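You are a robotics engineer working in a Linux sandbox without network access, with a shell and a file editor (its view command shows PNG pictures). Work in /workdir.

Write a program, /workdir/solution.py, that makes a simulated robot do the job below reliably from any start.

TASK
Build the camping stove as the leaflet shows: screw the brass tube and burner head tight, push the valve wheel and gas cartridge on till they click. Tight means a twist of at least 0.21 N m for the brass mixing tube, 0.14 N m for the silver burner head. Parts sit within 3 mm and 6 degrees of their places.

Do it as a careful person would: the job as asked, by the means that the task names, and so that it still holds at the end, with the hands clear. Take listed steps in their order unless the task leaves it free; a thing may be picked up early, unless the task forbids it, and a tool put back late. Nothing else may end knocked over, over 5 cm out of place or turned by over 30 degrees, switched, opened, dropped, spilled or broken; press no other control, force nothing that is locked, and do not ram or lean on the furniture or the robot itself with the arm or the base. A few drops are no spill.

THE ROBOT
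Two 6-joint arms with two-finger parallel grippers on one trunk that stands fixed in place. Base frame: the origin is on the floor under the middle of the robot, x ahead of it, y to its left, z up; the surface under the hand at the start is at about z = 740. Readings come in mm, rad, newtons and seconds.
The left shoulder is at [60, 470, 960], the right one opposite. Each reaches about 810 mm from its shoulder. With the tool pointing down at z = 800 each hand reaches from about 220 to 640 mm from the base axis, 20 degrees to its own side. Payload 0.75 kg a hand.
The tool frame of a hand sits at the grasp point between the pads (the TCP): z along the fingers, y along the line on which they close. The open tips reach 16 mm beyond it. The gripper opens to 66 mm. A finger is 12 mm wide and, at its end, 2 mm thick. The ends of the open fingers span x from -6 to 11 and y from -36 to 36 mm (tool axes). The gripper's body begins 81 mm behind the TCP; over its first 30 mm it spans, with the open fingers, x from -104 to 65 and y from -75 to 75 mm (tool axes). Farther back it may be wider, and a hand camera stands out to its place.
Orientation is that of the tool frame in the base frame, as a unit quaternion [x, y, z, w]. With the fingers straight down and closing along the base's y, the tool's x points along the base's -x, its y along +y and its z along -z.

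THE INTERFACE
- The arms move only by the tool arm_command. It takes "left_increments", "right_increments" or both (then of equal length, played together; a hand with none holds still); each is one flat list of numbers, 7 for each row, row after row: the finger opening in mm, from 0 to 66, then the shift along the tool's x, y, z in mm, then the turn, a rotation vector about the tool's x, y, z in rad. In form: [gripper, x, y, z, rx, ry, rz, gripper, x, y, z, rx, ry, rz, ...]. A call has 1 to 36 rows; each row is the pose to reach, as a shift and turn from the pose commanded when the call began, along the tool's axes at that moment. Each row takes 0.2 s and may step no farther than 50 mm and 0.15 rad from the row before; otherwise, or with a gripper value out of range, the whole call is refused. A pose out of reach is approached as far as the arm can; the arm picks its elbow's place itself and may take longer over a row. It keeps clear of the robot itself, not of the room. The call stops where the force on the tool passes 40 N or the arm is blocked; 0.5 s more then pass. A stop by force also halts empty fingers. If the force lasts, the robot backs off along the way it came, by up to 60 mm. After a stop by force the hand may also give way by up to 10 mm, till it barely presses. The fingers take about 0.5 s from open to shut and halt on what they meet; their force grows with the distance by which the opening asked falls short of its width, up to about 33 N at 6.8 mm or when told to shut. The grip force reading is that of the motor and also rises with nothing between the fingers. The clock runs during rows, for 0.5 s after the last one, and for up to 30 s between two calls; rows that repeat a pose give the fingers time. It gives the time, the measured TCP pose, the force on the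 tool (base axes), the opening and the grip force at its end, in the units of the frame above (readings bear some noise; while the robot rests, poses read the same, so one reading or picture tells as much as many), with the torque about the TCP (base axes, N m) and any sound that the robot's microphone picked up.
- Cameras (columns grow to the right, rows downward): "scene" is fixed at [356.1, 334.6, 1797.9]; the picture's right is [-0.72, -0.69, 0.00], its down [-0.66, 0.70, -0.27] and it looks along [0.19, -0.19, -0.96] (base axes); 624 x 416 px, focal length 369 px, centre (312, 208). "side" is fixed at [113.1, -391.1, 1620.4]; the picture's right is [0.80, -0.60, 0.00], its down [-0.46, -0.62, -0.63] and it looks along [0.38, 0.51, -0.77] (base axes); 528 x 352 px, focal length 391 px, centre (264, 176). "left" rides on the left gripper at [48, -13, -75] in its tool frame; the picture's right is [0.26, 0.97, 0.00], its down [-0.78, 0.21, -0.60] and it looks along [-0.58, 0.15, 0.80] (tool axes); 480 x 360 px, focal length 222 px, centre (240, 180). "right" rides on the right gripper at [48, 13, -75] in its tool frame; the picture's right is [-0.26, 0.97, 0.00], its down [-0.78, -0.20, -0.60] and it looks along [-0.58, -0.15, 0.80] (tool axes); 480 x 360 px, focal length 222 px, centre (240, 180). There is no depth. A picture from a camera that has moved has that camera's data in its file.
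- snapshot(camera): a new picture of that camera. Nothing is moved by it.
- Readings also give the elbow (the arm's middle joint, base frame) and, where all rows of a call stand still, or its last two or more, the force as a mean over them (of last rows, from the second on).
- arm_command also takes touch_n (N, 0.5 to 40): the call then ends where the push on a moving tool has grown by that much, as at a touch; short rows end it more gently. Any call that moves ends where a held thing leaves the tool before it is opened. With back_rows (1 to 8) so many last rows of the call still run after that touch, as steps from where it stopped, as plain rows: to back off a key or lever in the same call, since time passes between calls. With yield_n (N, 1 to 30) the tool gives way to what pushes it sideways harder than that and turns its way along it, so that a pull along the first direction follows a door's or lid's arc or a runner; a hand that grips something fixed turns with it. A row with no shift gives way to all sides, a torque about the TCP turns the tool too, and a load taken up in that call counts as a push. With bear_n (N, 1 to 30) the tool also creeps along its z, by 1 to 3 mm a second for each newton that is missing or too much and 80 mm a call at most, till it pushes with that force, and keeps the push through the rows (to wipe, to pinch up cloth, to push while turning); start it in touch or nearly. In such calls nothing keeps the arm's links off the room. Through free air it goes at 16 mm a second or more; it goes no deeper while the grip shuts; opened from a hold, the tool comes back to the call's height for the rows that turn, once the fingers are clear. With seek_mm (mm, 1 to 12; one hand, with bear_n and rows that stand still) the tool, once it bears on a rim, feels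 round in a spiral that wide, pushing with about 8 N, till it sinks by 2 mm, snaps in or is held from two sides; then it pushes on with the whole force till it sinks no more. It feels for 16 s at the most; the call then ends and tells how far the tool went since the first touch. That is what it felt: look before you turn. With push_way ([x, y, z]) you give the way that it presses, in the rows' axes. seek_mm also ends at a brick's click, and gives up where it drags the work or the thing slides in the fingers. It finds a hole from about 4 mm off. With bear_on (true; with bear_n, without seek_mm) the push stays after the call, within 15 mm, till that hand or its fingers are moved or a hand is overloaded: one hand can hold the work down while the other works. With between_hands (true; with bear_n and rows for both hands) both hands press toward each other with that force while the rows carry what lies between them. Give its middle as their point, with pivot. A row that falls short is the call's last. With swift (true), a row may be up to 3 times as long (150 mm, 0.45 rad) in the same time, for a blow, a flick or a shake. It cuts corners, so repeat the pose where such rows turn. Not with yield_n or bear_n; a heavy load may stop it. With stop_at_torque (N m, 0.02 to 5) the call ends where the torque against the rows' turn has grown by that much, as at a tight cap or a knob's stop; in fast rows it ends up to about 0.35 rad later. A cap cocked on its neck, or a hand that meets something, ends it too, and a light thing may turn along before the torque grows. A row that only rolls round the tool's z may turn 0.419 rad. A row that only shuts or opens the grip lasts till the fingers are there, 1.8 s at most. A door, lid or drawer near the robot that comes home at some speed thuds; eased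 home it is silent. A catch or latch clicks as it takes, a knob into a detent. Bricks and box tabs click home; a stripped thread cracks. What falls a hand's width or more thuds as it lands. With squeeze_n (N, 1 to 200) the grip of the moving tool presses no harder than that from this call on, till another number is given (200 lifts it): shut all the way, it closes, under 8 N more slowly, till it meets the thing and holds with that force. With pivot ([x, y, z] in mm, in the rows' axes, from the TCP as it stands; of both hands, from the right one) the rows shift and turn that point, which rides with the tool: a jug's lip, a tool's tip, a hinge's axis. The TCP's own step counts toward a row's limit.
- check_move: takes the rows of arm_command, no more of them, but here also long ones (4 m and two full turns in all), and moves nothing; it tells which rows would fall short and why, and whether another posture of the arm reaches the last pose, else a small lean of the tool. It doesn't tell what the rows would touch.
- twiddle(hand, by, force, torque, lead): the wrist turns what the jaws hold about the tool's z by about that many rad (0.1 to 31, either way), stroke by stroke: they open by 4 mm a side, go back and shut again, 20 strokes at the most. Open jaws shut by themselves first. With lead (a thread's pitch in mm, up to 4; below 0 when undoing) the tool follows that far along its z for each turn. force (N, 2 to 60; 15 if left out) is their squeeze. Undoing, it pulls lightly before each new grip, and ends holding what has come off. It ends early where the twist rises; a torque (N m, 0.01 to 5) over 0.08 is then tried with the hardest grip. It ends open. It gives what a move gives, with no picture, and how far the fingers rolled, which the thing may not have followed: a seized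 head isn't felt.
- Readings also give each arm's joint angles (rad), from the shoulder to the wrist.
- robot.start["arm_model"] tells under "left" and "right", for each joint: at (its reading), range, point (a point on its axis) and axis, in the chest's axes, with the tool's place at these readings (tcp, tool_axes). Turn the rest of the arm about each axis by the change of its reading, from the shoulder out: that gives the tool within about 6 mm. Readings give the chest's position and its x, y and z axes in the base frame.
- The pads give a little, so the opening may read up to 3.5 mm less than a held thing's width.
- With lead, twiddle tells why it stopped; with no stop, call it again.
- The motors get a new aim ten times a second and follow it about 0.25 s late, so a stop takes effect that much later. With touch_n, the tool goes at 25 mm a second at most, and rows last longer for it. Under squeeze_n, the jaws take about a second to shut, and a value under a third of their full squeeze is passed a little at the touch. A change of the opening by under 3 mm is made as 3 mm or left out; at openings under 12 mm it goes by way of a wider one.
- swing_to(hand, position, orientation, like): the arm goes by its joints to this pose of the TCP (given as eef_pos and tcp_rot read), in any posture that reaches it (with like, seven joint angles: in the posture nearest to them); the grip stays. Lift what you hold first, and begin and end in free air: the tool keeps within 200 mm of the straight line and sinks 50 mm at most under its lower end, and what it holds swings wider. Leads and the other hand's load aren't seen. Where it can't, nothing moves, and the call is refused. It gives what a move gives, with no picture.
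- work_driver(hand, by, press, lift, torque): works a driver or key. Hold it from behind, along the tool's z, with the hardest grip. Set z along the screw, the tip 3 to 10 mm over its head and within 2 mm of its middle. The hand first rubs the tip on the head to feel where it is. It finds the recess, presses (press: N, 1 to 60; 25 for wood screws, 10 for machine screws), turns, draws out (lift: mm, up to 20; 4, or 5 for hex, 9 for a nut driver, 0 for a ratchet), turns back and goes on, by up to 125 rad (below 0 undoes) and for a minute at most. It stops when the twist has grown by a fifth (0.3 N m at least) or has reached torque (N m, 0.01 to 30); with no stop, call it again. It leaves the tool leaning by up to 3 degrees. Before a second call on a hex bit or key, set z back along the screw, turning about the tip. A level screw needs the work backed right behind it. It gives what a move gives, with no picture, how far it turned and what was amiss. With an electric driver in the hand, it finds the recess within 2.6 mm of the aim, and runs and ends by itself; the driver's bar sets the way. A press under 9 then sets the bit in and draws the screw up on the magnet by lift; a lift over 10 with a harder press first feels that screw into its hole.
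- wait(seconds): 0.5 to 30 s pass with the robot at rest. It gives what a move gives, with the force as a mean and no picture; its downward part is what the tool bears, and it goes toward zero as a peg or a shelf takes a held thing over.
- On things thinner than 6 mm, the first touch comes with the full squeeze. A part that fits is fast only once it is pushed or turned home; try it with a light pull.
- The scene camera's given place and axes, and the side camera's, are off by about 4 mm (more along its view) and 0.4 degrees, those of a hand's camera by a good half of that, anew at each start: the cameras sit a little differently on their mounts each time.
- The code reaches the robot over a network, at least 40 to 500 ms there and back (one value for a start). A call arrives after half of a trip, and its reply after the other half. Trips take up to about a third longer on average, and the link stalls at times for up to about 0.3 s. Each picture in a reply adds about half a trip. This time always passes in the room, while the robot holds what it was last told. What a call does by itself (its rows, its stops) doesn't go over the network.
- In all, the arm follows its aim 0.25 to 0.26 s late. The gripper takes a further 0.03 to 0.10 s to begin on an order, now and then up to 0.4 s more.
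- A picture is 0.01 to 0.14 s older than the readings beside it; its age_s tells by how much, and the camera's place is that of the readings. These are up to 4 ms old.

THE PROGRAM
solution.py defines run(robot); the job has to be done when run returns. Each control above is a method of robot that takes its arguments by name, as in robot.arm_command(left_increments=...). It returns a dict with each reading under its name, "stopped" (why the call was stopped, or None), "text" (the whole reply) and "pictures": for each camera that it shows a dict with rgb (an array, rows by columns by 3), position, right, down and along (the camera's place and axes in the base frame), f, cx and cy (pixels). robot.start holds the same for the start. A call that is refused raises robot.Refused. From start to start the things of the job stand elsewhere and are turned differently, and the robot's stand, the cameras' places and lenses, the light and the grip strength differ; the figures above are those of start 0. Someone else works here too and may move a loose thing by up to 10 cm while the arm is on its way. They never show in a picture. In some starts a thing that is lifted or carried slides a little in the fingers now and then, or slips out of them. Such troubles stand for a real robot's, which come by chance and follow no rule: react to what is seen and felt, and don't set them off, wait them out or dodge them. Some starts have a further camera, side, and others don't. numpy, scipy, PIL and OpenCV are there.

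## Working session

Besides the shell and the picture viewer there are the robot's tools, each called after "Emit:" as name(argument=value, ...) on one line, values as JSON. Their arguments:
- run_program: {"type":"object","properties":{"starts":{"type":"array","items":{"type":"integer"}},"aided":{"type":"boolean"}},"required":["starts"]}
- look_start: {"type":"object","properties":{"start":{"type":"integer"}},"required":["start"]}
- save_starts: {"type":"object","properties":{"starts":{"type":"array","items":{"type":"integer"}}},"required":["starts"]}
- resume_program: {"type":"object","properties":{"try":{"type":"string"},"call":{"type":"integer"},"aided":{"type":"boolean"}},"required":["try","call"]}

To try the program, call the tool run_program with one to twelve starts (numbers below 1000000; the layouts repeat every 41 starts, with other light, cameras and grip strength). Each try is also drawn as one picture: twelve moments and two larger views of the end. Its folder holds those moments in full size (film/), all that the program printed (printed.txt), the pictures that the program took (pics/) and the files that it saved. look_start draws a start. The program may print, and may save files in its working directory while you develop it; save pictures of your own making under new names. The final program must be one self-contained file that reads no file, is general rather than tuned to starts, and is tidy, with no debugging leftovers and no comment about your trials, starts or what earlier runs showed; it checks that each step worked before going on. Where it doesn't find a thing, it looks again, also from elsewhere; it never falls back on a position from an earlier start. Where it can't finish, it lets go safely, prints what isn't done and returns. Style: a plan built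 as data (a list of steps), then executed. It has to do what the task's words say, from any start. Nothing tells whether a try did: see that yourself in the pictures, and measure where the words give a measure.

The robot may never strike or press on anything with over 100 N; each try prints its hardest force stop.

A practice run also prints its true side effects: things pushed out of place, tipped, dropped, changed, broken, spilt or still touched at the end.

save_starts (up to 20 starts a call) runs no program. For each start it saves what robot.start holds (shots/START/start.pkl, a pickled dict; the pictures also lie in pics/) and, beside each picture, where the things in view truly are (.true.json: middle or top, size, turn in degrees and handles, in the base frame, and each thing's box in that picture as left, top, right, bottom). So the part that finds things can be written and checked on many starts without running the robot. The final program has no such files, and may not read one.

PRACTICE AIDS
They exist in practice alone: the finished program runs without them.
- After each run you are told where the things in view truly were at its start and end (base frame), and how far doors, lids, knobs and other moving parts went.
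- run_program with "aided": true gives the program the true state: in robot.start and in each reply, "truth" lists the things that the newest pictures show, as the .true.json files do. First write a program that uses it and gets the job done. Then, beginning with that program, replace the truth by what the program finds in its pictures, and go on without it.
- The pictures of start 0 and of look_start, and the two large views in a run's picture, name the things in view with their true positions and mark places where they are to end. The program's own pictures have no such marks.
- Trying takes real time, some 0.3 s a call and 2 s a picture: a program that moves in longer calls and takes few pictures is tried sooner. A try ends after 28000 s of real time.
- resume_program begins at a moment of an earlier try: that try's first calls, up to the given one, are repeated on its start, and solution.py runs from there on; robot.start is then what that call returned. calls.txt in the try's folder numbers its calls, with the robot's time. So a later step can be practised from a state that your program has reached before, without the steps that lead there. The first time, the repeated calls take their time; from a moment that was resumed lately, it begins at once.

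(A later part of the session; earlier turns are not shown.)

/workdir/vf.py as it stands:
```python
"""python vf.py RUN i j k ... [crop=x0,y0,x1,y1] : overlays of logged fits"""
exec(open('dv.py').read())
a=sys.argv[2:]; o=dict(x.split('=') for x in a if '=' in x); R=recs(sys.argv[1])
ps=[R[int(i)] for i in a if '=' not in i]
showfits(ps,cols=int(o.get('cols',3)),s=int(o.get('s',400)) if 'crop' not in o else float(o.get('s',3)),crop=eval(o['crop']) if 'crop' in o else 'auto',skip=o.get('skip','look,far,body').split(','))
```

```bash
cd /workdir; awk '/STEP petal 2/{f=1} f' runs/035_start121/notes.txt | head -24 | cut -c1-170; for s in 91 89 84; do echo == $s; grep -n -E "TROUBLE|judged|STEP review" runs/035_start$s/notes.txt | awk '/TROUBLE/||/review/{print prev; print} {prev=$0}' | cut -c1-150 | grep -v cartridge | head -24; done
```

```text
[2085] STEP petal 2
[2085] relay 5.97 direct 5.06
[2085] direct 5.06 stretch 592.68 tilt 30.0
  l look n330 sup0.71 z0.8 [ 0.14 -0.28  0.02 -0.01  0.01 -0.  ] #131
  l look n272 sup0.73 z1.1 [ 0.06 -0.18  0.09  0.04 -0.03 -0.03] #132
[2118] pick left petal 2 gap 0.8 off [-0.61 -0.81 -0.53 -0.86  0.14  0.23]
[2120] lifted 21.27 0.8
  l look n64 sup0.65 z2.2 [ 0.06  0.01 -0.46  0.1   0.18 -0.06] #133
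  l body n1265 sup0.61 z2.7 [ 0.6  -0.31 -0.48  0.35  0.07 -0.2 ] #133
  l dish n811 sup0.60 z1.1 [ 0.01 -0.23 -0.06 -0.04  0.04  0.07] #133
  l near n88 sup0.66 z0.9 [ 2.14 -0.05  0.2  -0.03 -1.73  0.07] #133
  l far n83 sup0.44 z1.5 [ 7.32 -0.2   2.74 -0.31 -5.92 -0.03] #133
[2139]   toward [0. 0.] 20 -> [ 2.91  0.71 32.89 -0.26 -2.07  0.56] [-10.3  17.9  -0.2]
[2139]   toward [0. 0.] 15 -> [ 2.91  0.71 32.89 -0.26 -2.07  0.56] [-10.3  17.9  -0.2]
  l look n61 sup0.72 z1.0 [-0.03  0.04 -0.16  0.03  0.05 -0.03] #134
  l body n1268 sup0.61 z0.5 [-0.26  0.18  0.07  0.02  0.04  0.04] #134
  l dish n815 sup0.60 z0.7 [-0.01 -0.14 -0.04 -0.03  0.02  0.01] #134
  l near n88 sup0.66 z0.3 [ 0.2  -0.02  0.04 -0.05 -0.5   0.03] #134
  l far n81 sup0.42 z1.5 [ 6.16 -0.2   3.15 -0.32 -5.49 -0.11] #134
[2148] TROUBLE the left hand doesn't get to where it should
CHECKPOINT petal2+ call 871
[2148] STEP petal 2
[2148] relay inf direct inf
[2148] TROUBLE no hand can bring the petal 2 to its place
== 91

42:[262] TROUBLE the left hand was stopped: stopped in row 5 (left hand): the held thing left the tool; the commanded pose is now the measured one
42:[262] TROUBLE the left hand was stopped: stopped in row 5 (left hand): the held thing left the tool; the commanded pose is now the measured one
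67:[312] TROUBLE the left hand was stopped: stopped in row 4 (left hand): the held thing left the tool; the commanded pose is now the measured one
67:[312] TROUBLE the left hand was stopped: stopped in row 4 (left hand): the held thing left the tool; the commanded pose is now the measured one
120:[445] TROUBLE the dish isn't where it was
598:[2022] judged pot arm 3 [-0.42 -0.04  0.4   0.05  4.93 -0.21] 3
599:[2022] TROUBLE the pot arm 3 doesn't sit right
679:[2269] judged petal 1 [  0.64   0.48  -1.29   6.62 -13.55  -0.04] 1
680:[2269] TROUBLE the petal 1 doesn't sit right
708:[2360] judged petal 1 [  0.85   0.65  -0.04   4.17 -20.19  -0.77] 1
709:[2360] TROUBLE the petal 1 doesn't sit right
737:[2452] judged petal 1 [  0.86   0.34  -0.51   4.79 -15.54  -0.4 ] 1
738:[2452] TROUBLE the petal 1 doesn't sit right
766:[2539] judged petal 1 [  0.93   0.22   0.25   7.02 -17.86  -0.63] 3
767:[2539] TROUBLE the petal 1 doesn't sit right
795:[2630] judged petal 1 [  0.49   0.03   2.2    2.5  -13.57  -0.01] 3
796:[2630] TROUBLE the petal 1 doesn't sit right
== 89
367:[1351] judged pot arm 1 [-0.63  0.26  0.29 -0.01  5.02  0.14] 3
368:[1351] TROUBLE the pot arm 1 doesn't sit right
650:[1885] judged petal 6 [-0.08  0.5  -0.03  5.49  0.59 -0.16] 1
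== 84

78:[311] TROUBLE the dish slipped out of the right hand
679:[2005] judged petal 6 [ 0.22  0.61 -0.23  5.88  0.32 -0.29] 1
872:[2347] STEP review
957:[2411] judged petal 3 [-0.05 -0.34 -0.34  4.21 -1.09 -0.4 ] 1
959:[2411] STEP review
```

```bash
cd /workdir; sed -n 640,712p runs/035_start91/notes.txt | grep -v " look \| body \| dish \| far " | cut -c1-150
```

```text
[2174] pick right petal 1 gap 0.8 off [ 0.17 -0.49  0.65  0.18  0.18  0.31]
[2190] direct 0.35 stretch 546.82 tilt 39.82
  r near n64 sup0.72 z1.2 [ 0.6   0.33 -0.33  0.08  0.49  0.02] #156
[2200]   toward [0. 0.] 20 -> [-0.44 -0.4  20.65  0.16  0.08 -0.1 ] [1.8 0.5 4. ]
[2202]   toward [0. 0.] 15 -> [-0.35 -0.19 15.91 -0.37 -0.06 -0.08] [3.5 1.2 3.6]
  r near n65 sup0.70 z1.1 [-1.05  0.23 -0.87  0.22  1.26 -0.19] #157
[2208]   try 0 [0. 0.] [0. 0.] [-0.08 -0.14 11.03]
[2210]   toward [0. 0.] 4 -> [ 3.12 -0.52 11.37  0.3  -0.56 -0.18] [1.4 1.4 7.4]
[2213]   toward [0. 0.] 1 -> [ 5.68 -0.94 11.07  0.37 -1.51 -0.21] [7.  4.9 7.4]
[2215]   push 7 -> [-5.3   0.53  3.33  0.25  1.91 -0.11] [-10.7 -11.3  13. ]
[2217]   push 5 -> [-5.93 -0.19  1.15  0.24  1.06  0.01] [ 6.   3.  12.7]
  r petal 1 n118 sup0.52 z5.0 [  0.49  -0.29  -0.43   5.55 -11.44   0.1 ] #158
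[2223] seated petal 1 [  0.49   0.06  -0.44   9.99 -11.39  -0.35] [0.66 0.98] 0.52
  r petal 1 n113 sup0.54 z4.0 [  0.64   0.06  -1.31   2.17 -13.6    0.49] #159
[2237] seated petal 1 [  0.64   0.48  -1.29   6.62 -13.55  -0.04] [0.74 0.91] 0.54
  r petal 1 n128 sup0.36 z5.8 [  0.39  -0.2    0.84   6.54 -12.88  -0.42] #160
[2251] seated petal 1 [  0.39   0.05   0.83  10.96 -12.8   -0.92] [0.65 0.88] 0.36
  r petal 1 n108 sup0.26 z5.2 [  0.58  -0.09   1.65   2.08 -18.09   0.68] #161
[2269] seated petal 1 [  0.58   0.1    1.65   6.51 -18.01  -0.03] [0.53 1.02] 0.26
[2269] judged petal 1 [  0.64   0.48  -1.29   6.62 -13.55  -0.04] 1
[2269] TROUBLE the petal 1 doesn't sit right
CHECKPOINT petal1+ call 874
[2269] STEP petal 1
[2294] pick right petal 1 gap 0.8 off [ 0.1   0.66  0.09 -0.    0.12 -0.01]
[2304]   toward (0, 0) 2 -> [ 0.39  0.87 -1.21  3.26 -7.05 -0.18] [4.2 3.5 1.8]
[2306]   push 5 -> [-1.95  0.58 -2.72  3.06 -6.64 -0.14] [15.6 13.3  9.9]
  r petal 1 n100 sup0.59 z4.5 [  0.77   0.28  -0.58   3.36 -14.77  -0.82] #164
[2315] seated petal 1 [  0.77   0.64  -0.55   7.79 -14.66  -1.39] [0.58 0.83] 0.59
  r petal 1 n122 sup0.60 z5.2 [  0.85   0.33  -0.08  -0.26 -20.31   0.02] #165
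[2329] seated petal 1 [  0.85   0.65  -0.04   4.17 -20.19  -0.77] [0.7  0.85] 0.6
  r petal 1 n116 sup0.39 z4.9 [  0.55  -0.1   -1.13   3.12 -16.14  -0.52] #166
[2343] seated petal 1 [  0.55   0.31  -1.12   7.55 -16.04  -1.14] [0.7  1.01] 0.39
  r petal 1 n95 sup0.22 z2.0 [-0.39  0.   -1.43 -0.49  5.51 -0.14] #167
[2360] seated petal 1 [-0.39 -0.42 -1.41 -4.96  5.47 -0.36] [0.33 1.45] 0.22
[2360] judged petal 1 [  0.85   0.65  -0.04   4.17 -20.19  -0.77] 1
[2360] TROUBLE the petal 1 doesn't sit right
CHECKPOINT petal1++ call 900
[2360] STEP petal 1
```

```bash
cd /workdir; python vf.py 035_start91 157 158 159 160 164 165 cols=3 s=420 skip=look,far,body,dish
```

```text
(no output)
```

View /workdir/v/a.png

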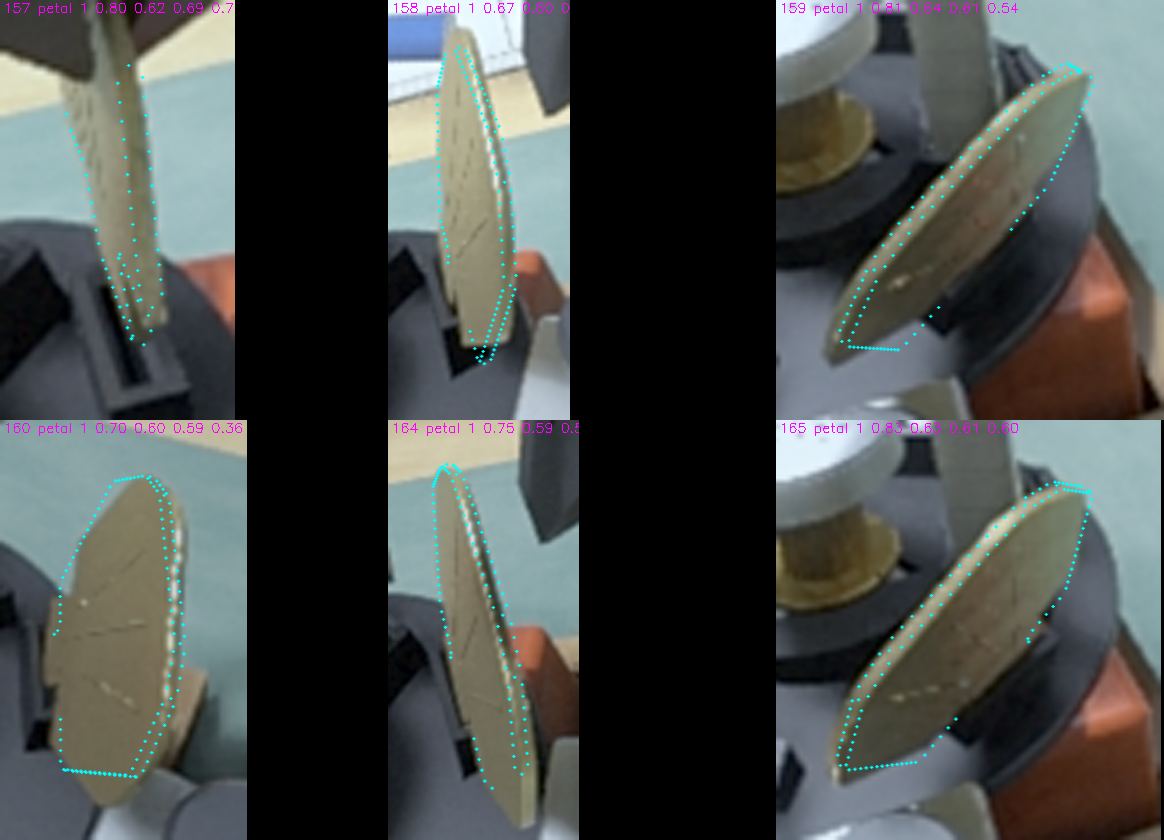

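```bash
cd /workdir; cat > t27.py <<'E'
import re,glob,sys,numpy as np,collections
def vec(l,k=-2): return np.array(re.findall(r'\[([^\]]*)\]',l)[k].split(),float)
rows=[]
for d in sorted(sum((glob.glob(f'runs/{r}*') for r in sys.argv[1:]),[])):
    step=None; seq=[]; tries=0
    for l in open(d+'/notes.txt'):
        if ' STEP ' in l: step=l.split('STEP ')[1].strip(); seq=[]; tries=0
        if not step or not step.startswith(('petal','pot')): continue
        if '  try ' in l: seq=[]; tries+=1
        elif 'toward' in l or '  push' in l: seq.append(('push'+l.split()[2] if 'push' in l else 't',vec(l)))
        elif 'seated' in l and tries:
            rows.append((d[5:],step,tries,seq,vec(l),float(l.split()[-1]))); tries=0
c=collections.Counter((r[2],len(r[3])-1) for r in rows); print(len(rows),sorted(c.items()))
X=np.array([r[3][-2][1][:3] for r in rows]); print('x at inside pct',np.percentile(np.abs(X[:,0]),[50,90,97,100]).round(1))
for r in rows:
    if len(r[3])>2 or r[2]>1 or abs(r[4][4])>3.5 or abs(r[3][-2][1][0])>3: print(r[0],r[1],'tries',r[2],*[f'{k}({v[0]:.1f},{v[1]:.1f},{v[2]:.1f})' for k,v in r[3]],'| tilt',r[4][4],r[5])
E
python t27.py 032 035 | cut -c1-170
```

```text
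164 [((1, 1), 105), ((1, 2), 25), ((1, 3), 26), ((2, 1), 6), ((3, 2), 1), ((7, 1), 1)]
x at inside pct [0.6 1.7 3.7 5.3]
032_start42 pot arm 2 tries 1 t(0.6,0.5,4.3) push5(1.2,1.0,-0.0) | tilt 7.43 0.76
032_start43 pot arm 2 tries 2 t(0.5,0.5,5.3) push5(0.3,0.5,3.0) | tilt -2.58 0.67
032_start43 pot arm 3 tries 1 t(-1.2,0.3,8.7) t(-0.6,-0.3,2.9) push5(-0.1,-1.1,0.1) | tilt 0.11 0.66
032_start43 petal 1 tries 1 t(0.8,0.2,10.1) t(1.3,0.3,10.1) push7(-2.8,-1.1,2.1) push5(-2.6,-1.0,2.0) | tilt -0.2 0.71
032_start43 petal 5 tries 1 t(-0.9,0.1,5.4) t(-0.2,0.6,1.3) push5(0.2,0.8,0.9) | tilt 1.58 0.81
032_start44 pot arm 1 tries 1 t(0.2,-0.1,7.3) t(0.7,-0.1,5.8) push5(-0.7,0.6,3.0) | tilt -1.11 0.69
032_start44 petal 1 tries 1 t(2.5,0.1,8.7) t(4.0,0.3,8.7) push7(-3.0,-0.5,-0.8) push5(-2.2,-0.6,-0.9) | tilt -0.76 0.77
032_start44 petal 2 tries 2 t(-0.2,0.1,3.5) push5(-0.4,0.2,0.6) | tilt -1.1 0.74
032_start44 petal 4 tries 2 t(2.8,0.2,4.8) push5(2.8,-0.5,3.7) | tilt 1.49 0.82
032_start48 pot arm 2 tries 1 t(-1.3,-2.0,10.4) t(-1.3,-2.6,10.2) push7(0.6,1.1,1.4) push5(0.3,-0.1,1.3) | tilt -0.63 0.72
032_start48 pot arm 3 tries 2 t(-0.7,-0.2,5.4) push5(-0.4,-1.5,2.6) | tilt -0.49 0.82
032_start48 petal 6 tries 1 t(-2.0,0.5,8.3) t(-2.0,0.3,8.0) push7(0.2,1.0,3.4) push5(0.7,1.0,3.1) | tilt 0.77 0.83
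032_start50 pot arm 1 tries 1 t(2.3,-0.3,11.2) t(1.1,-0.2,4.4) push5(-1.6,0.3,0.8) | tilt -0.59 0.74
032_start50 petal 6 tries 1 t(-2.9,-0.5,11.7) t(-4.5,-1.2,11.3) push7(1.1,0.7,2.8) push5(0.9,0.6,2.7) | tilt -2.23 0.86
032_start53 pot arm 1 tries 1 t(2.2,0.8,12.7) t(1.4,1.9,2.1) push5(1.4,1.9,1.0) | tilt 3.98 0.78
032_start53 petal 5 tries 1 t(0.3,0.4,5.6) t(0.3,0.1,3.7) push5(0.8,0.4,1.3) | tilt 1.51 0.81
032_start58 pot arm 2 tries 1 t(-0.4,0.7,5.5) push5(-0.6,1.1,1.9) t(-2.0,0.3,-2.1) | tilt 0.18 0.32
032_start58 petal 3 tries 1 t(0.6,-0.2,5.0) push5(0.4,0.0,-0.1) t(1.8,2.3,-0.9) | tilt -1.0 0.83
032_start58 petal 4 tries 2 t(-0.2,-0.1,3.2) push5(0.1,0.6,2.2) | tilt -2.14 0.83
032_start58 petal 6 tries 1 t(-1.5,0.1,4.8) push5(-1.2,0.2,3.3) t(-3.1,-0.4,-2.1) | tilt 0.51 0.84
032_start66 pot arm 1 tries 1 t(1.1,-1.1,9.9) t(2.1,-1.4,9.9) push7(-2.1,0.9,-0.1) push5(-1.8,-0.3,-0.1) | tilt 0.36 0.68
032_start66 pot arm 3 tries 1 t(-0.7,0.2,8.0) t(-0.7,0.1,1.7) push5(-0.7,0.3,0.9) | tilt -0.44 0.76
032_start66 petal 1 tries 1 t(-0.2,-0.5,8.6) t(0.7,0.0,8.4) push7(-2.9,-0.9,1.0) push5(-2.6,-1.0,0.9) | tilt -0.8 0.71
032_start66 petal 2 tries 1 t(0.3,-0.6,8.6) t(0.9,-1.2,8.1) push7(-1.5,0.5,0.2) push5(-1.5,0.1,0.0) | tilt 1.95 0.76
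032_start80 pot arm 2 tries 1 t(-2.0,-1.9,11.1) t(-2.1,-2.4,11.0) push7(1.1,0.9,1.3) push5(1.6,0.1,0.8) | tilt 0.25 0.49
035_start107 pot arm 1 tries 1 t(0.3,-0.0,7.9) t(-0.1,0.3,3.6) push5(-0.5,0.5,2.8) | tilt -1.25 0.72
035_start107 pot arm 3 tries 1 t(-0.2,1.0,9.4) t(-0.2,0.8,3.7) push5(-0.0,0.1,0.6) | tilt -0.63 0.78
035_start107 petal 1 tries 1 t(2.3,1.3,9.0) t(2.7,1.3,9.1) push7(-3.7,-0.8,1.1) push5(-3.2,-0.7,-0.3) | tilt -0.45 0.65
035_start107 petal 6 tries 1 t(-0.4,0.1,5.8) t(-0.4,0.3,2.8) push5(0.5,0.0,-0.5) | tilt 1.07 0.81
035_start121 pot arm 1 tries 1 t(-0.1,0.1,7.9) t(0.3,0.2,1.6) push5(-1.1,0.8,0.2) | tilt -1.39 0.71
035_start121 pot arm 2 tries 1 t(-0.5,-0.7,9.7) t(-0.5,-1.0,9.8) push7(1.5,1.3,1.1) push5(1.6,0.8,1.0) | tilt 0.53 0.6
035_start121 pot arm 3 tries 1 t(-1.0,-0.1,11.3) t(-1.9,-0.2,11.4) push7(0.9,0.2,2.3) push5(0.5,0.0,2.1) | tilt -1.73 0.74
035_start121 petal 1 tries 1 t(1.2,0.4,7.9) t(1.7,-0.5,7.7) push7(-3.7,-0.8,-0.7) push5(-3.3,-1.1,-1.0) | tilt -2.58 0.67
035_start83 pot arm 1 tries 1 t(0.6,-0.3,9.1) t(0.1,0.1,1.9) push5(-0.8,0.5,0.5) | tilt -2.01 0.71
035_start83 petal 1 tries 1 t(1.2,0.3,9.1) t(1.6,0.1,4.9) push5(-2.8,-0.2,-0.6) | tilt -2.03 0.71
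035_start83 petal 2 tries 7 t(-2.8,0.3,4.5) push5(-2.8,0.1,3.4) | tilt -3.57 0.7
035_start83 petal 5 tries 1 t(-1.0,-1.4,9.9) t(-1.4,-1.9,9.9) push7(1.7,0.1,-0.3) push5(4.4,0.6,-2.7) | tilt 0.39 0.77
035_start83 petal 6 tries 1 t(-1.4,0.4,7.5) t(-1.1,0.3,1.8) push5(-0.2,0.1,-0.2) | tilt 1.77 0.84
035_start84 pot arm 2 tries 1 t(-0.7,0.0,6.9) t(-0.9,0.2,2.6) push5(-0.7,0.5,0.9) | tilt -2.59 0.73
035_start84 petal 2 tries 1 t(0.8,-0.8,10.0) t(0.8,-1.0,9.8) push7(-0.5,1.0,2.6) push5(-0.3,0.4,2.4) | tilt -2.0 0.74
035_start84 petal 5 tries 1 t(0.5,-0.7,10.1) t(0.7,-0.6,9.8) push7(2.9,0.8,2.4) push5(3.1,0.2,2.2) | tilt 2.12 0.76
035_start85 pot arm 1 tries 1 t(0.1,-0.5,7.4) t(0.4,-0.4,4.5) push5(-1.6,0.5,1.9) | tilt -1.52 0.69
035_start85 pot arm 2 tries 1 t(0.4,-0.3,5.1) push5(0.5,0.6,1.8) | tilt -8.02 0.71
035_start85 petal 1 tries 1 t(0.8,0.8,8.3) t(0.9,0.7,8.3) push7(-3.9,-0.3,0.3) push5(-3.5,-0.6,-0.3) | tilt -3.43 0.61
035_start89 pot arm 1 tries 1 t(0.5,-0.2,8.6) t(2.5,-0.2,8.3) push7(-4.0,1.0,-0.1) push5(-3.7,0.8,-0.3) | tilt 4.7 0.75
035_start89 petal 1 tries 1 t(2.6,1.1,9.5) t(2.6,1.0,9.2) push7(-4.5,-0.9,0.5) push5(-3.8,-0.9,-0.6) | tilt -2.73 0.68
035_start89 petal 2 tries 1 t(-0.7,0.4,7.4) t(-0.1,0.5,4.0) push5(-2.1,0.1,-0.6) | tilt 4.63 0.75
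035_start89 petal 6 tries 1 t(-1.9,0.3,8.2) t(-1.9,-0.0,7.8) push7(0.8,-0.0,-0.7) push5(0.6,-0.3,-0.8) | tilt 0.59 0.86
035_start90 pot arm 3 tries 1 t(-0.4,1.1,6.2) push5(0.4,1.8,4.0) | tilt -4.0 0.56
035_start90 petal 1 tries 1 t(-0.1,0.3,4.8) push5(-2.9,-0.2,0.5) | tilt -4.0 0.64
035_start90 petal 3 tries 1 t(3.0,2.1,9.3) t(3.0,2.1,9.2) push7(-1.4,-0.3,0.5) push5(-0.9,0.2,-0.6) | tilt -0.51 0.87
035_start90 petal 5 tries 1 t(-1.2,-0.2,7.3) t(-0.8,0.1,2.5) push5(0.6,0.3,0.2) | tilt 0.88 0.72
035_start90 petal 6 tries 1 t(-1.5,-0.6,8.1) t(-1.9,-0.4,8.0) push7(1.4,-0.3,-0.1) push5(1.0,-0.4,-0.2) | tilt 0.35 0.86
035_start91 pot arm 3 tries 3 t(2.1,1.3,8.5) t(3.2,-0.1,2.2) push5(2.8,0.2,-0.1) | tilt 5.15 0.69
035_start91 petal 1 tries 1 t(3.1,-0.5,11.4) t(5.7,-0.9,11.1) push7(-5.3,0.5,3.3) push5(-5.9,-0.2,1.1) | tilt -11.39 0.52
035_start92 pot arm 1 tries 1 t(1.3,0.3,9.3) t(1.1,-0.3,8.8) push7(-2.9,0.8,-0.3) push5(-2.5,0.4,-0.3) | tilt 0.6 0.89
035_start92 pot arm 3 tries 1 t(-0.1,0.2,7.0) t(-0.2,-0.0,2.8) push5(0.7,0.4,0.3) | tilt -0.96 0.83
035_start92 petal 3 tries 1 t(1.6,1.2,9.7) t(4.2,1.3,9.5) push7(1.2,-0.8,4.4) push5(1.3,-0.6,2.5) | tilt 2.91 0.87
035_start92 petal 5 tries 1 t(-0.8,0.5,6.5) t(-0.7,0.8,-0.5) push5(0.2,-0.2,-1.0) | tilt 0.61 0.74
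035_start92 petal 6 tries 1 t(-2.9,0.6,8.0) t(-3.0,-0.1,7.4) push7(-0.2,-0.2,-1.1) push5(-0.7,-0.2,-1.4) | tilt -0.31 0.84
035_start94 pot arm 1 tries 2 t(-1.1,-0.3,5.1) push5(-1.0,-0.3,1.2) | tilt -1.47 0.54
035_start94 petal 2 tries 1 t(0.0,-0.4,4.3) push5(0.0,-0.3,1.9) | tilt 3.52 0.71
035_start94 petal 4 tries 1 t(-0.3,0.7,9.7) t(-0.7,0.4,2.1) push5(-0.8,-0.0,0.7) | tilt -0.19 0.8
035_start94 petal 5 tries 1 t(-0.9,-0.4,5.5) t(-0.9,-0.1,2.2) push5(-0.5,1.0,-0.2) | tilt 0.74 0.77
```

```bash
cd /workdir; awk '/STEP petal 2/{f=1} /STEP petal 3/{f=0} f' runs/035_start83/notes.txt | grep -v " look \| body \| dish \| far " | cut -c1-130 | sed -E 's/\] \[.*//' | head -60
```

```text
[1648] STEP petal 2
[1648] direct 0.12 stretch 542.01 tilt 10.0
[1677] pick left petal 2 gap 0.8 off [-0.31 -0.16  0.41  0.31 -0.07 -0.08]
[1678] lifted 18.33 0.8
[1678] route 0 13
  l near n53 sup0.65 z2.7 [ 1.89 -0.61 -1.84 -0.06 -1.49  0.31] #121
[1698]   toward [0. 0.] 20 -> [ 0.61 -0.1  21.78 -0.41 -0.01 -0.05
[1700]   toward [0. 0.] 15 -> [-0.07  0.87 14.76 -0.08  0.09 -0.27
  l near n52 sup0.75 z1.5 [ 1.19 -0.07 -0.7   0.05 -3.09 -0.  ] #122
[1706]   try 0 [0. 0.
[1709]   toward [0. 0.] 4 -> [ 1.47  0.19  6.23  0.01 -0.27  0.11
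[1711]   toward [0. 0.] 1 -> [ 1.97 -0.95  6.25  0.06 -0.67 -0.16
[1712]   push 7 -> [ 2.01 -0.23  6.32  0.6  -0.47 -0.21
[1715]   toward [1.47 0.19] 18 -> [ 0.71  0.06 14.49  0.2   0.36 -0.12
[1717]   toward [-1.09 -0.07] 15 -> [ 0.55 -0.32 13.15  0.18  0.18  0.32
  l near n53 sup0.75 z0.5 [ 0.87  0.03 -0.13  0.04 -1.21 -0.11] #123
[1724]   try 1 [-0.5  0. 
[1726]   toward [-1.09 -0.07] 4 -> [ 2.57  0.34  6.    0.11 -1.    0.33
[1728]   toward [-1.09 -0.07] 1 -> [ 2.51 -0.02  5.9   0.06 -1.02  0.03
[1730]   push 7 -> [ 2.69 -0.03  6.03  0.51 -0.76 -0.22
[1733]   toward [2.57 0.34] 18 -> [ 2.21  0.36 13.98  0.15  0.15 -0.08
[1735]   toward [-2.14 -0.21] 15 -> [-0.94  0.23 13.87  0.02  0.06  0.36
  l near n52 sup0.71 z0.6 [ 0.85  0.01  0.01 -0.04 -1.1  -0.15] #124
[1742]   try 2 [-0.75  0.  
[1744]   toward [-2.14 -0.21] 4 -> [ 2.21 -1.16 13.53 -0.14 -1.34 -0.05
[1746]   toward [-2.14 -0.21] 1 -> [ 4.67 -1.13 12.51 -0.15 -1.99 -0.04
[1748]   push 7 -> [ 5.14 -0.3  11.93  0.48 -1.01 -0.16
[1751]   toward [ 2.21 -1.16] 18 -> [ 2.58 -0.51 12.27  0.08  0.16 -0.18
[1754]   toward [-2.75  0.25] 15 -> [-1.68  0.57 13.98 -0.09 -0.17  0.39
  l near n52 sup0.66 z1.1 [ 0.31  0.18  0.19 -0.01 -0.52 -0.2 ] #125
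[1760]   try 3 [-0.75  0.  
[1762]   toward [-2.75  0.25] 4 -> [ 2.61 -0.71 12.5  -0.11 -1.33 -0.21
[1764]   toward [-2.75  0.25] 1 -> [ 4.63 -0.31 11.47 -0.06 -1.97 -0.18
[1766]   push 7 -> [ 4.92  0.06 11.27  0.39 -0.97 -0.32
[1769]   toward [ 2.61 -0.71] 18 -> [ 3.24 -0.37 11.55  0.26  0.15 -0.22
[1772]   toward [-2.75  0.54] 15 -> [-2.94  0.58 14.49 -0.29 -0.02 -0.02
  l near n52 sup0.59 z1.0 [ 0.32  0.2   0.21  0.03 -0.61 -0.08] #126
[1778]   try 4 [-0.75  0.  
[1780]   toward [-2.75  0.54] 4 -> [-0.65 -1.   13.03  0.26 -1.14 -0.44
[1782]   toward [-2.75  0.54] 1 -> [ 0.7  -0.92 12.93  0.22 -1.47 -0.33
[1784]   push 7 -> [ 1.19 -0.17 12.65  0.55 -0.73 -0.3 
[1786]   toward [-0.65 -1.  ] 18 -> [-1.19 -1.16 13.71  0.34  0.24  0.09
[1789]   toward [-3.    1.44] 15 -> [-2.94  4.06 13.98 -0.09  0.4   0.53
  l near n53 sup0.62 z1.8 [ 3.08  0.01  0.41 -0.1  -4.56 -0.1 ] #127
[1798]   try 5 [-1.   0.5
[1800]   toward [-3.    1.44] 4 -> [-1.32  1.34 13.34 -0.13 -0.84  0.02
[1802]   toward [-3.    1.44] 1 -> [-0.35  0.95 12.49 -0.08 -1.2  -0.06
[1804]   push 7 -> [ 1.52  1.07 11.01  0.67 -0.55 -0.25
[1807]   toward [-1.32  1.34] 18 -> [-0.41  2.23 19.5   0.13 -0.18  0.16
[1809]   toward [-3.37  0.35] 15 -> [-2.8   0.61 15.22 -0.09 -0.11  0.23
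  l near n52 sup0.73 z1.2 [ 0.22  0.38  0.18  0.19 -0.26 -0.05] #128
[1817]   try 6 [-1.5  -0.25
[1819]   toward [-3.37  0.35] 4 -> [-2.8   0.27  4.46 -0.23 -0.21  0.12
[1820]   push 5 -> [-2.8   0.15  3.44  0.07  0.1  -0.12
  l petal 2 n94 sup0.70 z2.7 [ 0.17  0.76  0.13  3.17 -3.58  0.25] #129
[1828] seated petal 2 [ 0.17  1.07  0.2   7.63 -3.57  0.11
[1828] judged petal 2 [ 0.17  1.07  0.2   7.63 -3.57  0.11] 1
CHECKPOINT petal3 call 736
```

```bash
cd /workdir; ls runs/035_start83/film; grep -h seated runs/035_start83/notes.txt | cut -c1-110
```

```text
00_0s.png
01_83s.png
02_216s.png
03_278s.png
04_436s.png
05_618s.png
06_815s.png
07_1122s.png
08_1484s.png
09_1735s.png
10_2029s.png
11_2210s.png
[425] seated dish [ 0.06  0.05  0.05  0.02 -0.29 -0.06] [0.11 0.15] 0.7
[1442] seated pot arm 1 [-0.16  0.57 -0.2   0.73 -2.01 -0.66] [0.85 0.71] 0.71
[1491] seated pot arm 2 [ 0.01 -0.23 -0.66 -0.19 -2.75 -0.02] [0.89 0.75] 0.67
[1539] seated pot arm 3 [ 0.11 -0.19 -0.29  1.35 -2.42  0.48] [0.9  0.68] 0.71
[1648] seated petal 1 [ 0.21  0.52  0.68  3.48 -2.03 -0.51] [0.54 1.15] 0.71
[1828] seated petal 2 [ 0.17  1.07  0.2   7.63 -3.57  0.11] [0.98 0.95] 0.7
[1885] seated petal 3 [ 0.04 -0.01 -0.06  4.56  0.62 -0.03] [0.88 0.83] 0.89
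[1925] seated petal 4 [ 0.19  0.67 -0.76  5.99 -0.44  0.17] [0.73 0.84] 0.83
[1989] seated petal 5 [-0.03  0.71 -0.26  5.61  0.39 -0.26] [0.42 0.94] 0.77
[2044] seated petal 6 [-0.13  0.52 -0.07  5.87  1.77 -0.22] [0.65 0.81] 0.84
```

```bash
cd /workdir; python vf.py 035_start83 121 122 123 124 125 126 127 128 cols=4 crop=200,70,330,190 s=3 skip=look,far,body,dish; for d in runs/032* runs/035*; do awk -v d=$(basename $d) '/ STEP /{s=$3$4} / near /{n=$0; gsub(/[][]/," ",n); split(n,a," "); z=substr(a[5],2)+0; if(z>3 && s!="cartridge") print d,s,$0}' $d/notes.txt; done | cut -c5-120 | head -40
```

```text
start42 dish   r near n818 sup0.68 z6.0 [ 0.45  1.75  0.27  0.3  -0.41 -0.03] #41
start42 head   r near n108 sup0.65 z4.0 [ 1.24  0.94 -2.26 -0.11  1.77 -0.03] #84
start42 wheel   r near n87 sup0.82 z3.9 [ 1.37  1.04 -0.33 -0.11 -0.05 -0.08] #104
start48 dish   r near n710 sup0.68 z7.7 [ 0.6  -0.12 -2.13  0.44  0.18  3.07] #24
start51 tube   r near n179 sup0.51 z7.5 [-1.66 -0.76 -8.48  4.34 -4.72 -0.07] #33
start80 dish   r near n815 sup0.73 z3.3 [-1.24  0.3   0.2   0.22  0.09  0.01] #43
start83 dish   l near n731 sup0.72 z8.0 [-0.9   0.3  -2.85  0.17  0.2  -3.22] #42
start86 dish   r near n875 sup0.67 z4.1 [ 0.1  -1.15 -0.64  0.07 -0.42  0.1 ] #39
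start90 potarm   r near n67 sup0.74 z3.8 [-3.85 -0.   -1.44 -0.29  7.72  0.86] #148
```

View /workdir/v/a.png

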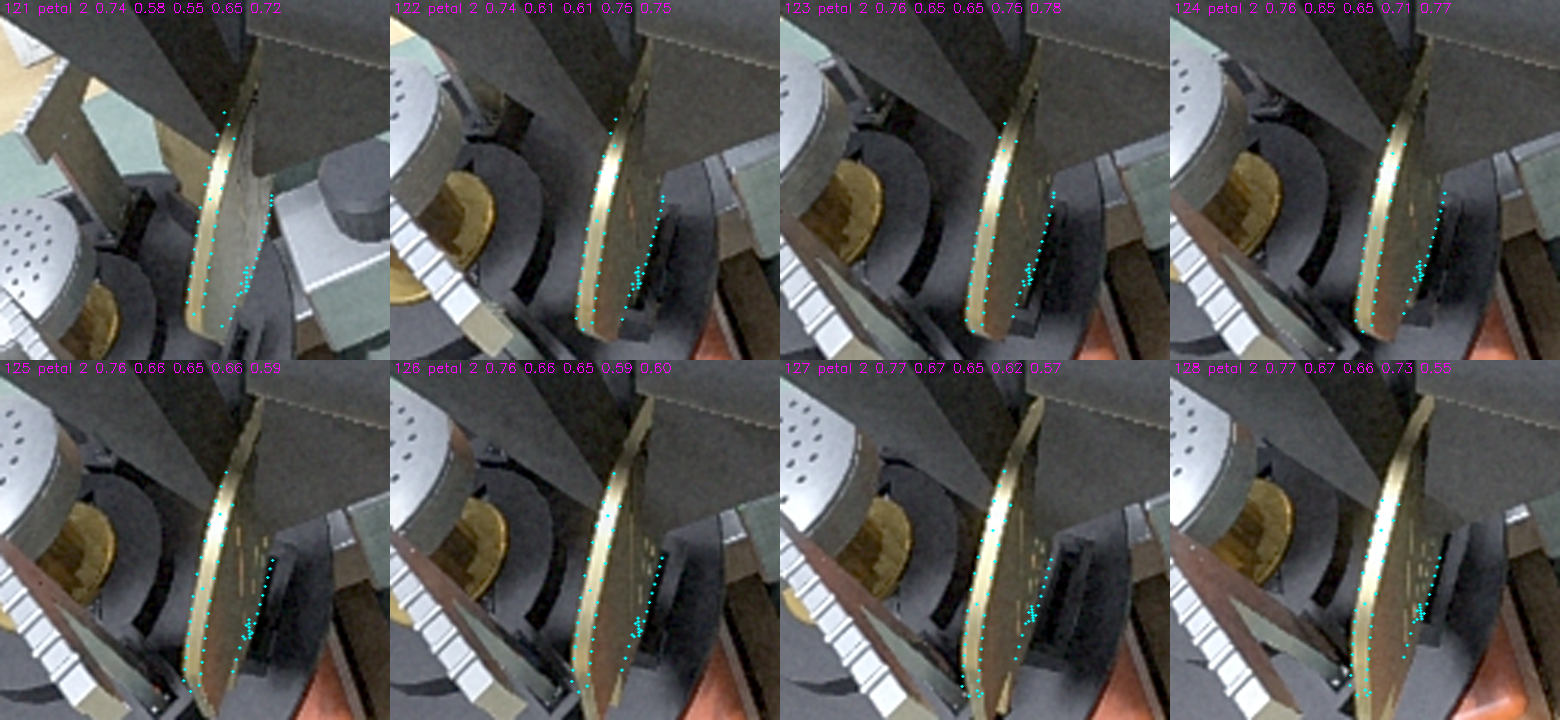

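```bash
cd /workdir; grep -E "pull|TROUBLE" runs/035_start90/notes.txt | head -28 | cut -c1-175; grep -c "pull" runs/035*/notes.txt | tr '\n' ' '; sed -n 60,175p src/a_geom.py
```

```text
[210] pull 3.0 44.46 [-0.02 -0.03  0.    0.   -0.   -0.  ] [ 0.13 -0.25  0.45 -0.12 -0.14  0.02] [ 0.9 -1.3  4.3]
[212] pull 5.23 44.48 [-0.02  0.    0.02  0.   -0.   -0.  ] [ 0.56  0.08  0.33  0.73 -0.26 -0.43] [25.  -6.6 -0.8]
[215] pull 7.04 43.78 [-0.74 -0.15 -0.    0.   -0.    0.07] [ 2.52 -0.22  0.31  1.12  0.21 -1.03] [22.5 -0.7 -0.8]
[217] pull 7.89 43.52 [-1.03 -0.17 -0.    0.   -0.    0.1 ] [ 7.63 -0.31  0.9   1.36  1.22 -1.75] [21.4  0.8  0.4]
[220] pull 8.84 41.36 [-3.27 -0.69 -0.02  0.   -0.    0.35] [12.43 -0.88  1.04  1.63  1.6  -2.22] [23.4  1.6  2. ]
[222] pull 10.16 41.28 [-3.37 -0.66 -0.    0.   -0.    0.37] [15.94 -0.97  1.85  1.82  1.91 -3.61] [28.5  1.2 -0.4]
[224] pull 9.92 37.73 [-7.06 -1.56 -0.    0.   -0.    0.79] [24.56 -2.72  2.03  1.93  2.89 -5.18] [22.8  3.9  0.6]
[227] pull 10.14 35.93 [-8.9  -2.14 -0.01  0.   -0.    1.01] [31.68 -4.26  1.92  1.73  3.11 -7.18] [24.3  4.2  1.1]
[229] pull 10.28 33.19 [-11.74  -2.86  -0.03   0.    -0.     1.33] [38.86 -6.46  1.73  1.74  3.1  -7.99] [22.1  6.   2.4]
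[232] TROUBLE the left hand was stopped: stopped in row 5 (left hand): the held thing left the tool; the commanded pose is now the measured one
[250] pull 3.0 32.69 [-12.26  -2.97  -0.05  -0.    -0.01   1.38] [ 0.37 -0.14  0.02  0.29 -0.05  0.12] [ 0.  -0.6  6.3]
[253] pull 5.26 32.68 [-12.27  -2.96  -0.06  -0.    -0.01   1.38] [ 0.69  0.12 -0.22  0.66 -0.18 -0.51] [17.2 -2.3  0. ]
[255] pull 7.53 32.69 [-12.26  -2.97  -0.06  -0.    -0.01   1.38] [ 1.05  0.28 -0.4   1.04 -0.   -1.19] [19.9 -0.2 -0.7]
[258] pull 8.54 32.3 [-12.67  -3.03  -0.08  -0.01  -0.01   1.43] [ 5.58  0.11  0.47  1.24  1.08 -2.03] [19.1  2.3  0.8]
[260] pull 9.3 30.57 [-14.48  -3.44  -0.07  -0.01  -0.01   1.64] [10.99 -0.43  1.04  1.51  1.61 -2.78] [20.   2.  -0.2]
[262] pull 10.5 30.52 [-14.54  -3.46  -0.05  -0.01  -0.01   1.66] [14.89 -0.3   2.    1.56  2.14 -4.33] [26.4  1.7  0.7]
[265] pull 11.0 28.9 [-16.19  -3.95  -0.08  -0.01  -0.01   1.83] [21.1  -1.53  2.05  1.64  2.67 -6.17] [23.6  4.   0.4]
[267] pull 11.41 27.62 [-17.51  -4.28  -0.08  -0.01  -0.01   1.98] [27.57 -3.01  1.74  1.68  3.18 -8.07] [22.2  6.   2.4]
[270] pull 11.86 25.21 [-19.97  -5.03  -0.13  -0.01  -0.01   2.25] [33.94 -4.3   1.81  1.87  3.27 -9.14] [21.9  6.2  2. ]
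[272] TROUBLE the left hand was stopped: stopped in row 4 (left hand): the held thing left the tool; the commanded pose is now the measured one
[288] pull 3.0 25.15 [-20.04  -5.03  -0.17  -0.01  -0.01   2.27] [-0.37 -0.2   0.57  0.11  0.13  0.03] [-9.2  4.4  4.2]
[290] pull 5.23 25.16 [-20.02  -5.05  -0.2   -0.02  -0.01   2.26] [ 0.01  0.21  0.44  0.46 -0.17 -0.25] [23.  -5.8 -0.9]
[292] pull 7.28 25.16 [-20.03  -5.03  -0.23  -0.02  -0.01   2.26] [ 1.14  0.1   0.21  0.79  0.24 -0.88] [20.7 -1.2  0.4]
[295] pull 8.49 25.17 [-20.02  -5.02  -0.25  -0.02  -0.01   2.26] [ 5.1   0.38  0.57  0.97  1.09 -1.65] [20.3  1.2 -0.8]
[297] pull 9.23 24.05 [-21.17  -5.36  -0.28  -0.02  -0.01   2.4 ] [10.47 -0.02  1.7   1.27  1.86 -3.15] [22.8  1.7  0.1]
[300] pull 9.97 22.97 [-22.28  -5.67  -0.3   -0.02  -0.01   2.52] [15.98 -0.58  1.98  1.27  2.5  -4.35] [24.7  2.3  0.1]
[302] pull 10.65 21.42 [-23.84  -6.22  -0.33  -0.02  -0.01   2.7 ] [21.64 -1.52  2.02  1.21  2.68 -5.92] [24.7  2.4  1.2]
[304] pull 10.02 18.13 [-27.19  -7.27  -0.36  -0.03  -0.01   3.07] [31.3  -4.49  1.81  1.23  3.75 -7.67] [16.7  7.2 -0.6]
runs/035_start107/notes.txt:0 runs/035_start121/notes.txt:15 runs/035_start83/notes.txt:13 runs/035_start84/notes.txt:14 runs/035_start85/notes.txt:13 runs/035_start86/notes.txt:13 runs/035_start87/notes.txt:13 runs/035_start89/notes.txt:0 runs/035_start90/notes.txt:45 runs/035_start91/notes.txt:27 runs/035_start92/notes.txt:0 runs/035_start94/notes.txt:0 
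def put(T, points):
    return np.asarray(points, float) @ T[:3, :3].T + T[:3, 3]


def wrap(a, period=2 * np.pi):
    return (a + period / 2) % period - period / 2


def ring(radius, n, z=0.0, phase=0.0):
    a = phase + np.arange(n) * 2 * np.pi / n
    return np.c_[radius * np.cos(a), radius * np.sin(a), np.full(n, z)]


def oblong(x, y, z):
    """Corners of a level rectangle with half sides x and y."""
    return np.array([[x, y, z], [-x, y, z], [-x, -y, z], [x, -y, z]], float)


# ---------------------------------------------------------------- shapes
class Shape:
    """A rigid form: edges and round sides that show, and convex blocks that hide and collide."""

    def __init__(self, step=2.5):
        self.step = step
        self.edges = np.zeros((0, 2, 3))
        self.cones = []
        self.blocks = []
        self.skin = np.zeros((0, 3))

    def _points(self, points, tangents):
        self.edges = np.concatenate([self.edges, np.stack([points, tangents], 1)])
        return self

    def line(self, a, b):
        a, b = np.asarray(a, float), np.asarray(b, float)
        n = max(1, int(np.linalg.norm(b - a) / self.step + 0.137))
        t = (np.arange(n)[:, None] + 0.75) / (n + 0.5)
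        return self._points(a + t * (b - a), np.tile(unit(b - a), (n, 1)))

    def loop(self, corners):
        for a, b in zip(corners, np.roll(corners, -1, 0)):
            self.line(a, b)
        return self

    def circle(self, radius, z):
        n = max(10, int(2 * np.pi * radius / self.step + 0.137))
        return self._points(ring(radius, n, z), ring(1, n, 0, np.pi / 2))

    def block(self, *corners):
        corners = np.vstack(corners)
        hull = ConvexHull(corners)
        middle = corners.mean(0)
        radius = np.linalg.norm(corners - middle, axis=1).max()
        planes, skin, step = list(hull.equations), [self.skin, corners], max(3.0, radius / 10)
        for face, (ends, others) in enumerate(zip(hull.simplices, hull.neighbors)):
            for k, other in enumerate(others):
                one, two = hull.equations[[face, other]]
                if other > face and one[:3] @ two[:3] < 0.9999:
                    a, b = corners[np.delete(ends, k)]
                    skin.append(np.linspace(a, b, int(np.linalg.norm(b - a) / step) + 2)[1:-1])
                    if one[:3] @ two[:3] < -0.5:  # a plane across a sharp edge keeps distances true
                        planes.append((one + two) / np.linalg.norm((one + two)[:3]))
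        self.blocks.append((np.unique(np.round(planes, 4), axis=0), middle, radius))
        self.skin = np.vstack(skin)
        return self

    def prism(self, top, foot, foot_edges=True):
        self.loop(top).block(top, foot)
        for a, b in zip(top, foot):
            self.line(a, b)
        return self.loop(foot) if foot_edges else self

    def box(self, x, y, z, foot_edges=True):
        """A box between the given pairs of bounds."""
        flat = np.array([[x[1], y[1]], [x[0], y[1]], [x[0], y[0]], [x[1], y[0]]], float)
        return self.prism(np.c_[flat, [z[1]] * 4], np.c_[flat, [z[0]] * 4], foot_edges)

    def rounded_box(self, x, y, z, r):
        """A box with rounded edges, which show only where they are its outline."""
        low, high = np.array([x, y, z], float).T + [[r], [-r]]
        inner = np.array([[a, b, c] for a in (low[0], high[0]) for b in (low[1], high[1]) for c in (low[2], high[2])])
        for i, j in [(i, i + k) for k in (1, 2, 4) for i in range(8) if not i & k]:
            self.cones.append((inner[i], r, inner[j], r))
        return self.block(*[inner + r * np.sign(inner - inner.mean(0)) * d for d in np.eye(3)])

    def cone(self, r0, z0, r1, z1, rims=(True, True), solid=True):
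        """A round piece about z, with its two rims as edges."""
        self.cones.append((np.array([0, 0, z0], float), r0, np.array([0, 0, z1], float), r1))
        for r, z, shown in ((r0, z0, rims[0]), (r1, z1, rims[1])):
            if shown:
                self.circle(r, z)
        n = 16 if max(r0, r1) < 25 else 32
        return self.block(ring(r0, n, z0), ring(r1, n, z1)) if solid else self

    def add(self, other, T=np.eye(4), edges=True):
        R = T[:3, :3]
        if edges:
            self._points(put(T, other.edges[:, 0]), other.edges[:, 1] @ R.T)
            self.cones += [(put(T, a), ra, put(T, b), rb) for a, ra, b, rb in other.cones]
        for planes, middle, radius in other.blocks:
            n = planes[:, :3] @ R.T
            self.blocks.append((np.c_[n, planes[:, 3] - n @ T[:3, 3]], put(T, middle), radius))
        self.skin = np.vstack([self.skin, put(T, other.skin)])
        return self

    def outline(self, eye):
        """Edge points and tangents, with the outlines of the round sides as seen from eye."""
        extra = Shape(self.step)
        for a, ra, b, rb in self.cones:
            height = np.linalg.norm(b - a)
            axis = (b - a) / height
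            along = (eye - a) @ axis
            out = eye - a - along * axis
            c = (ra + (rb - ra) * along / height) / max(np.linalg.norm(out), 1e-6)
            if abs(c) < 0.98:
```

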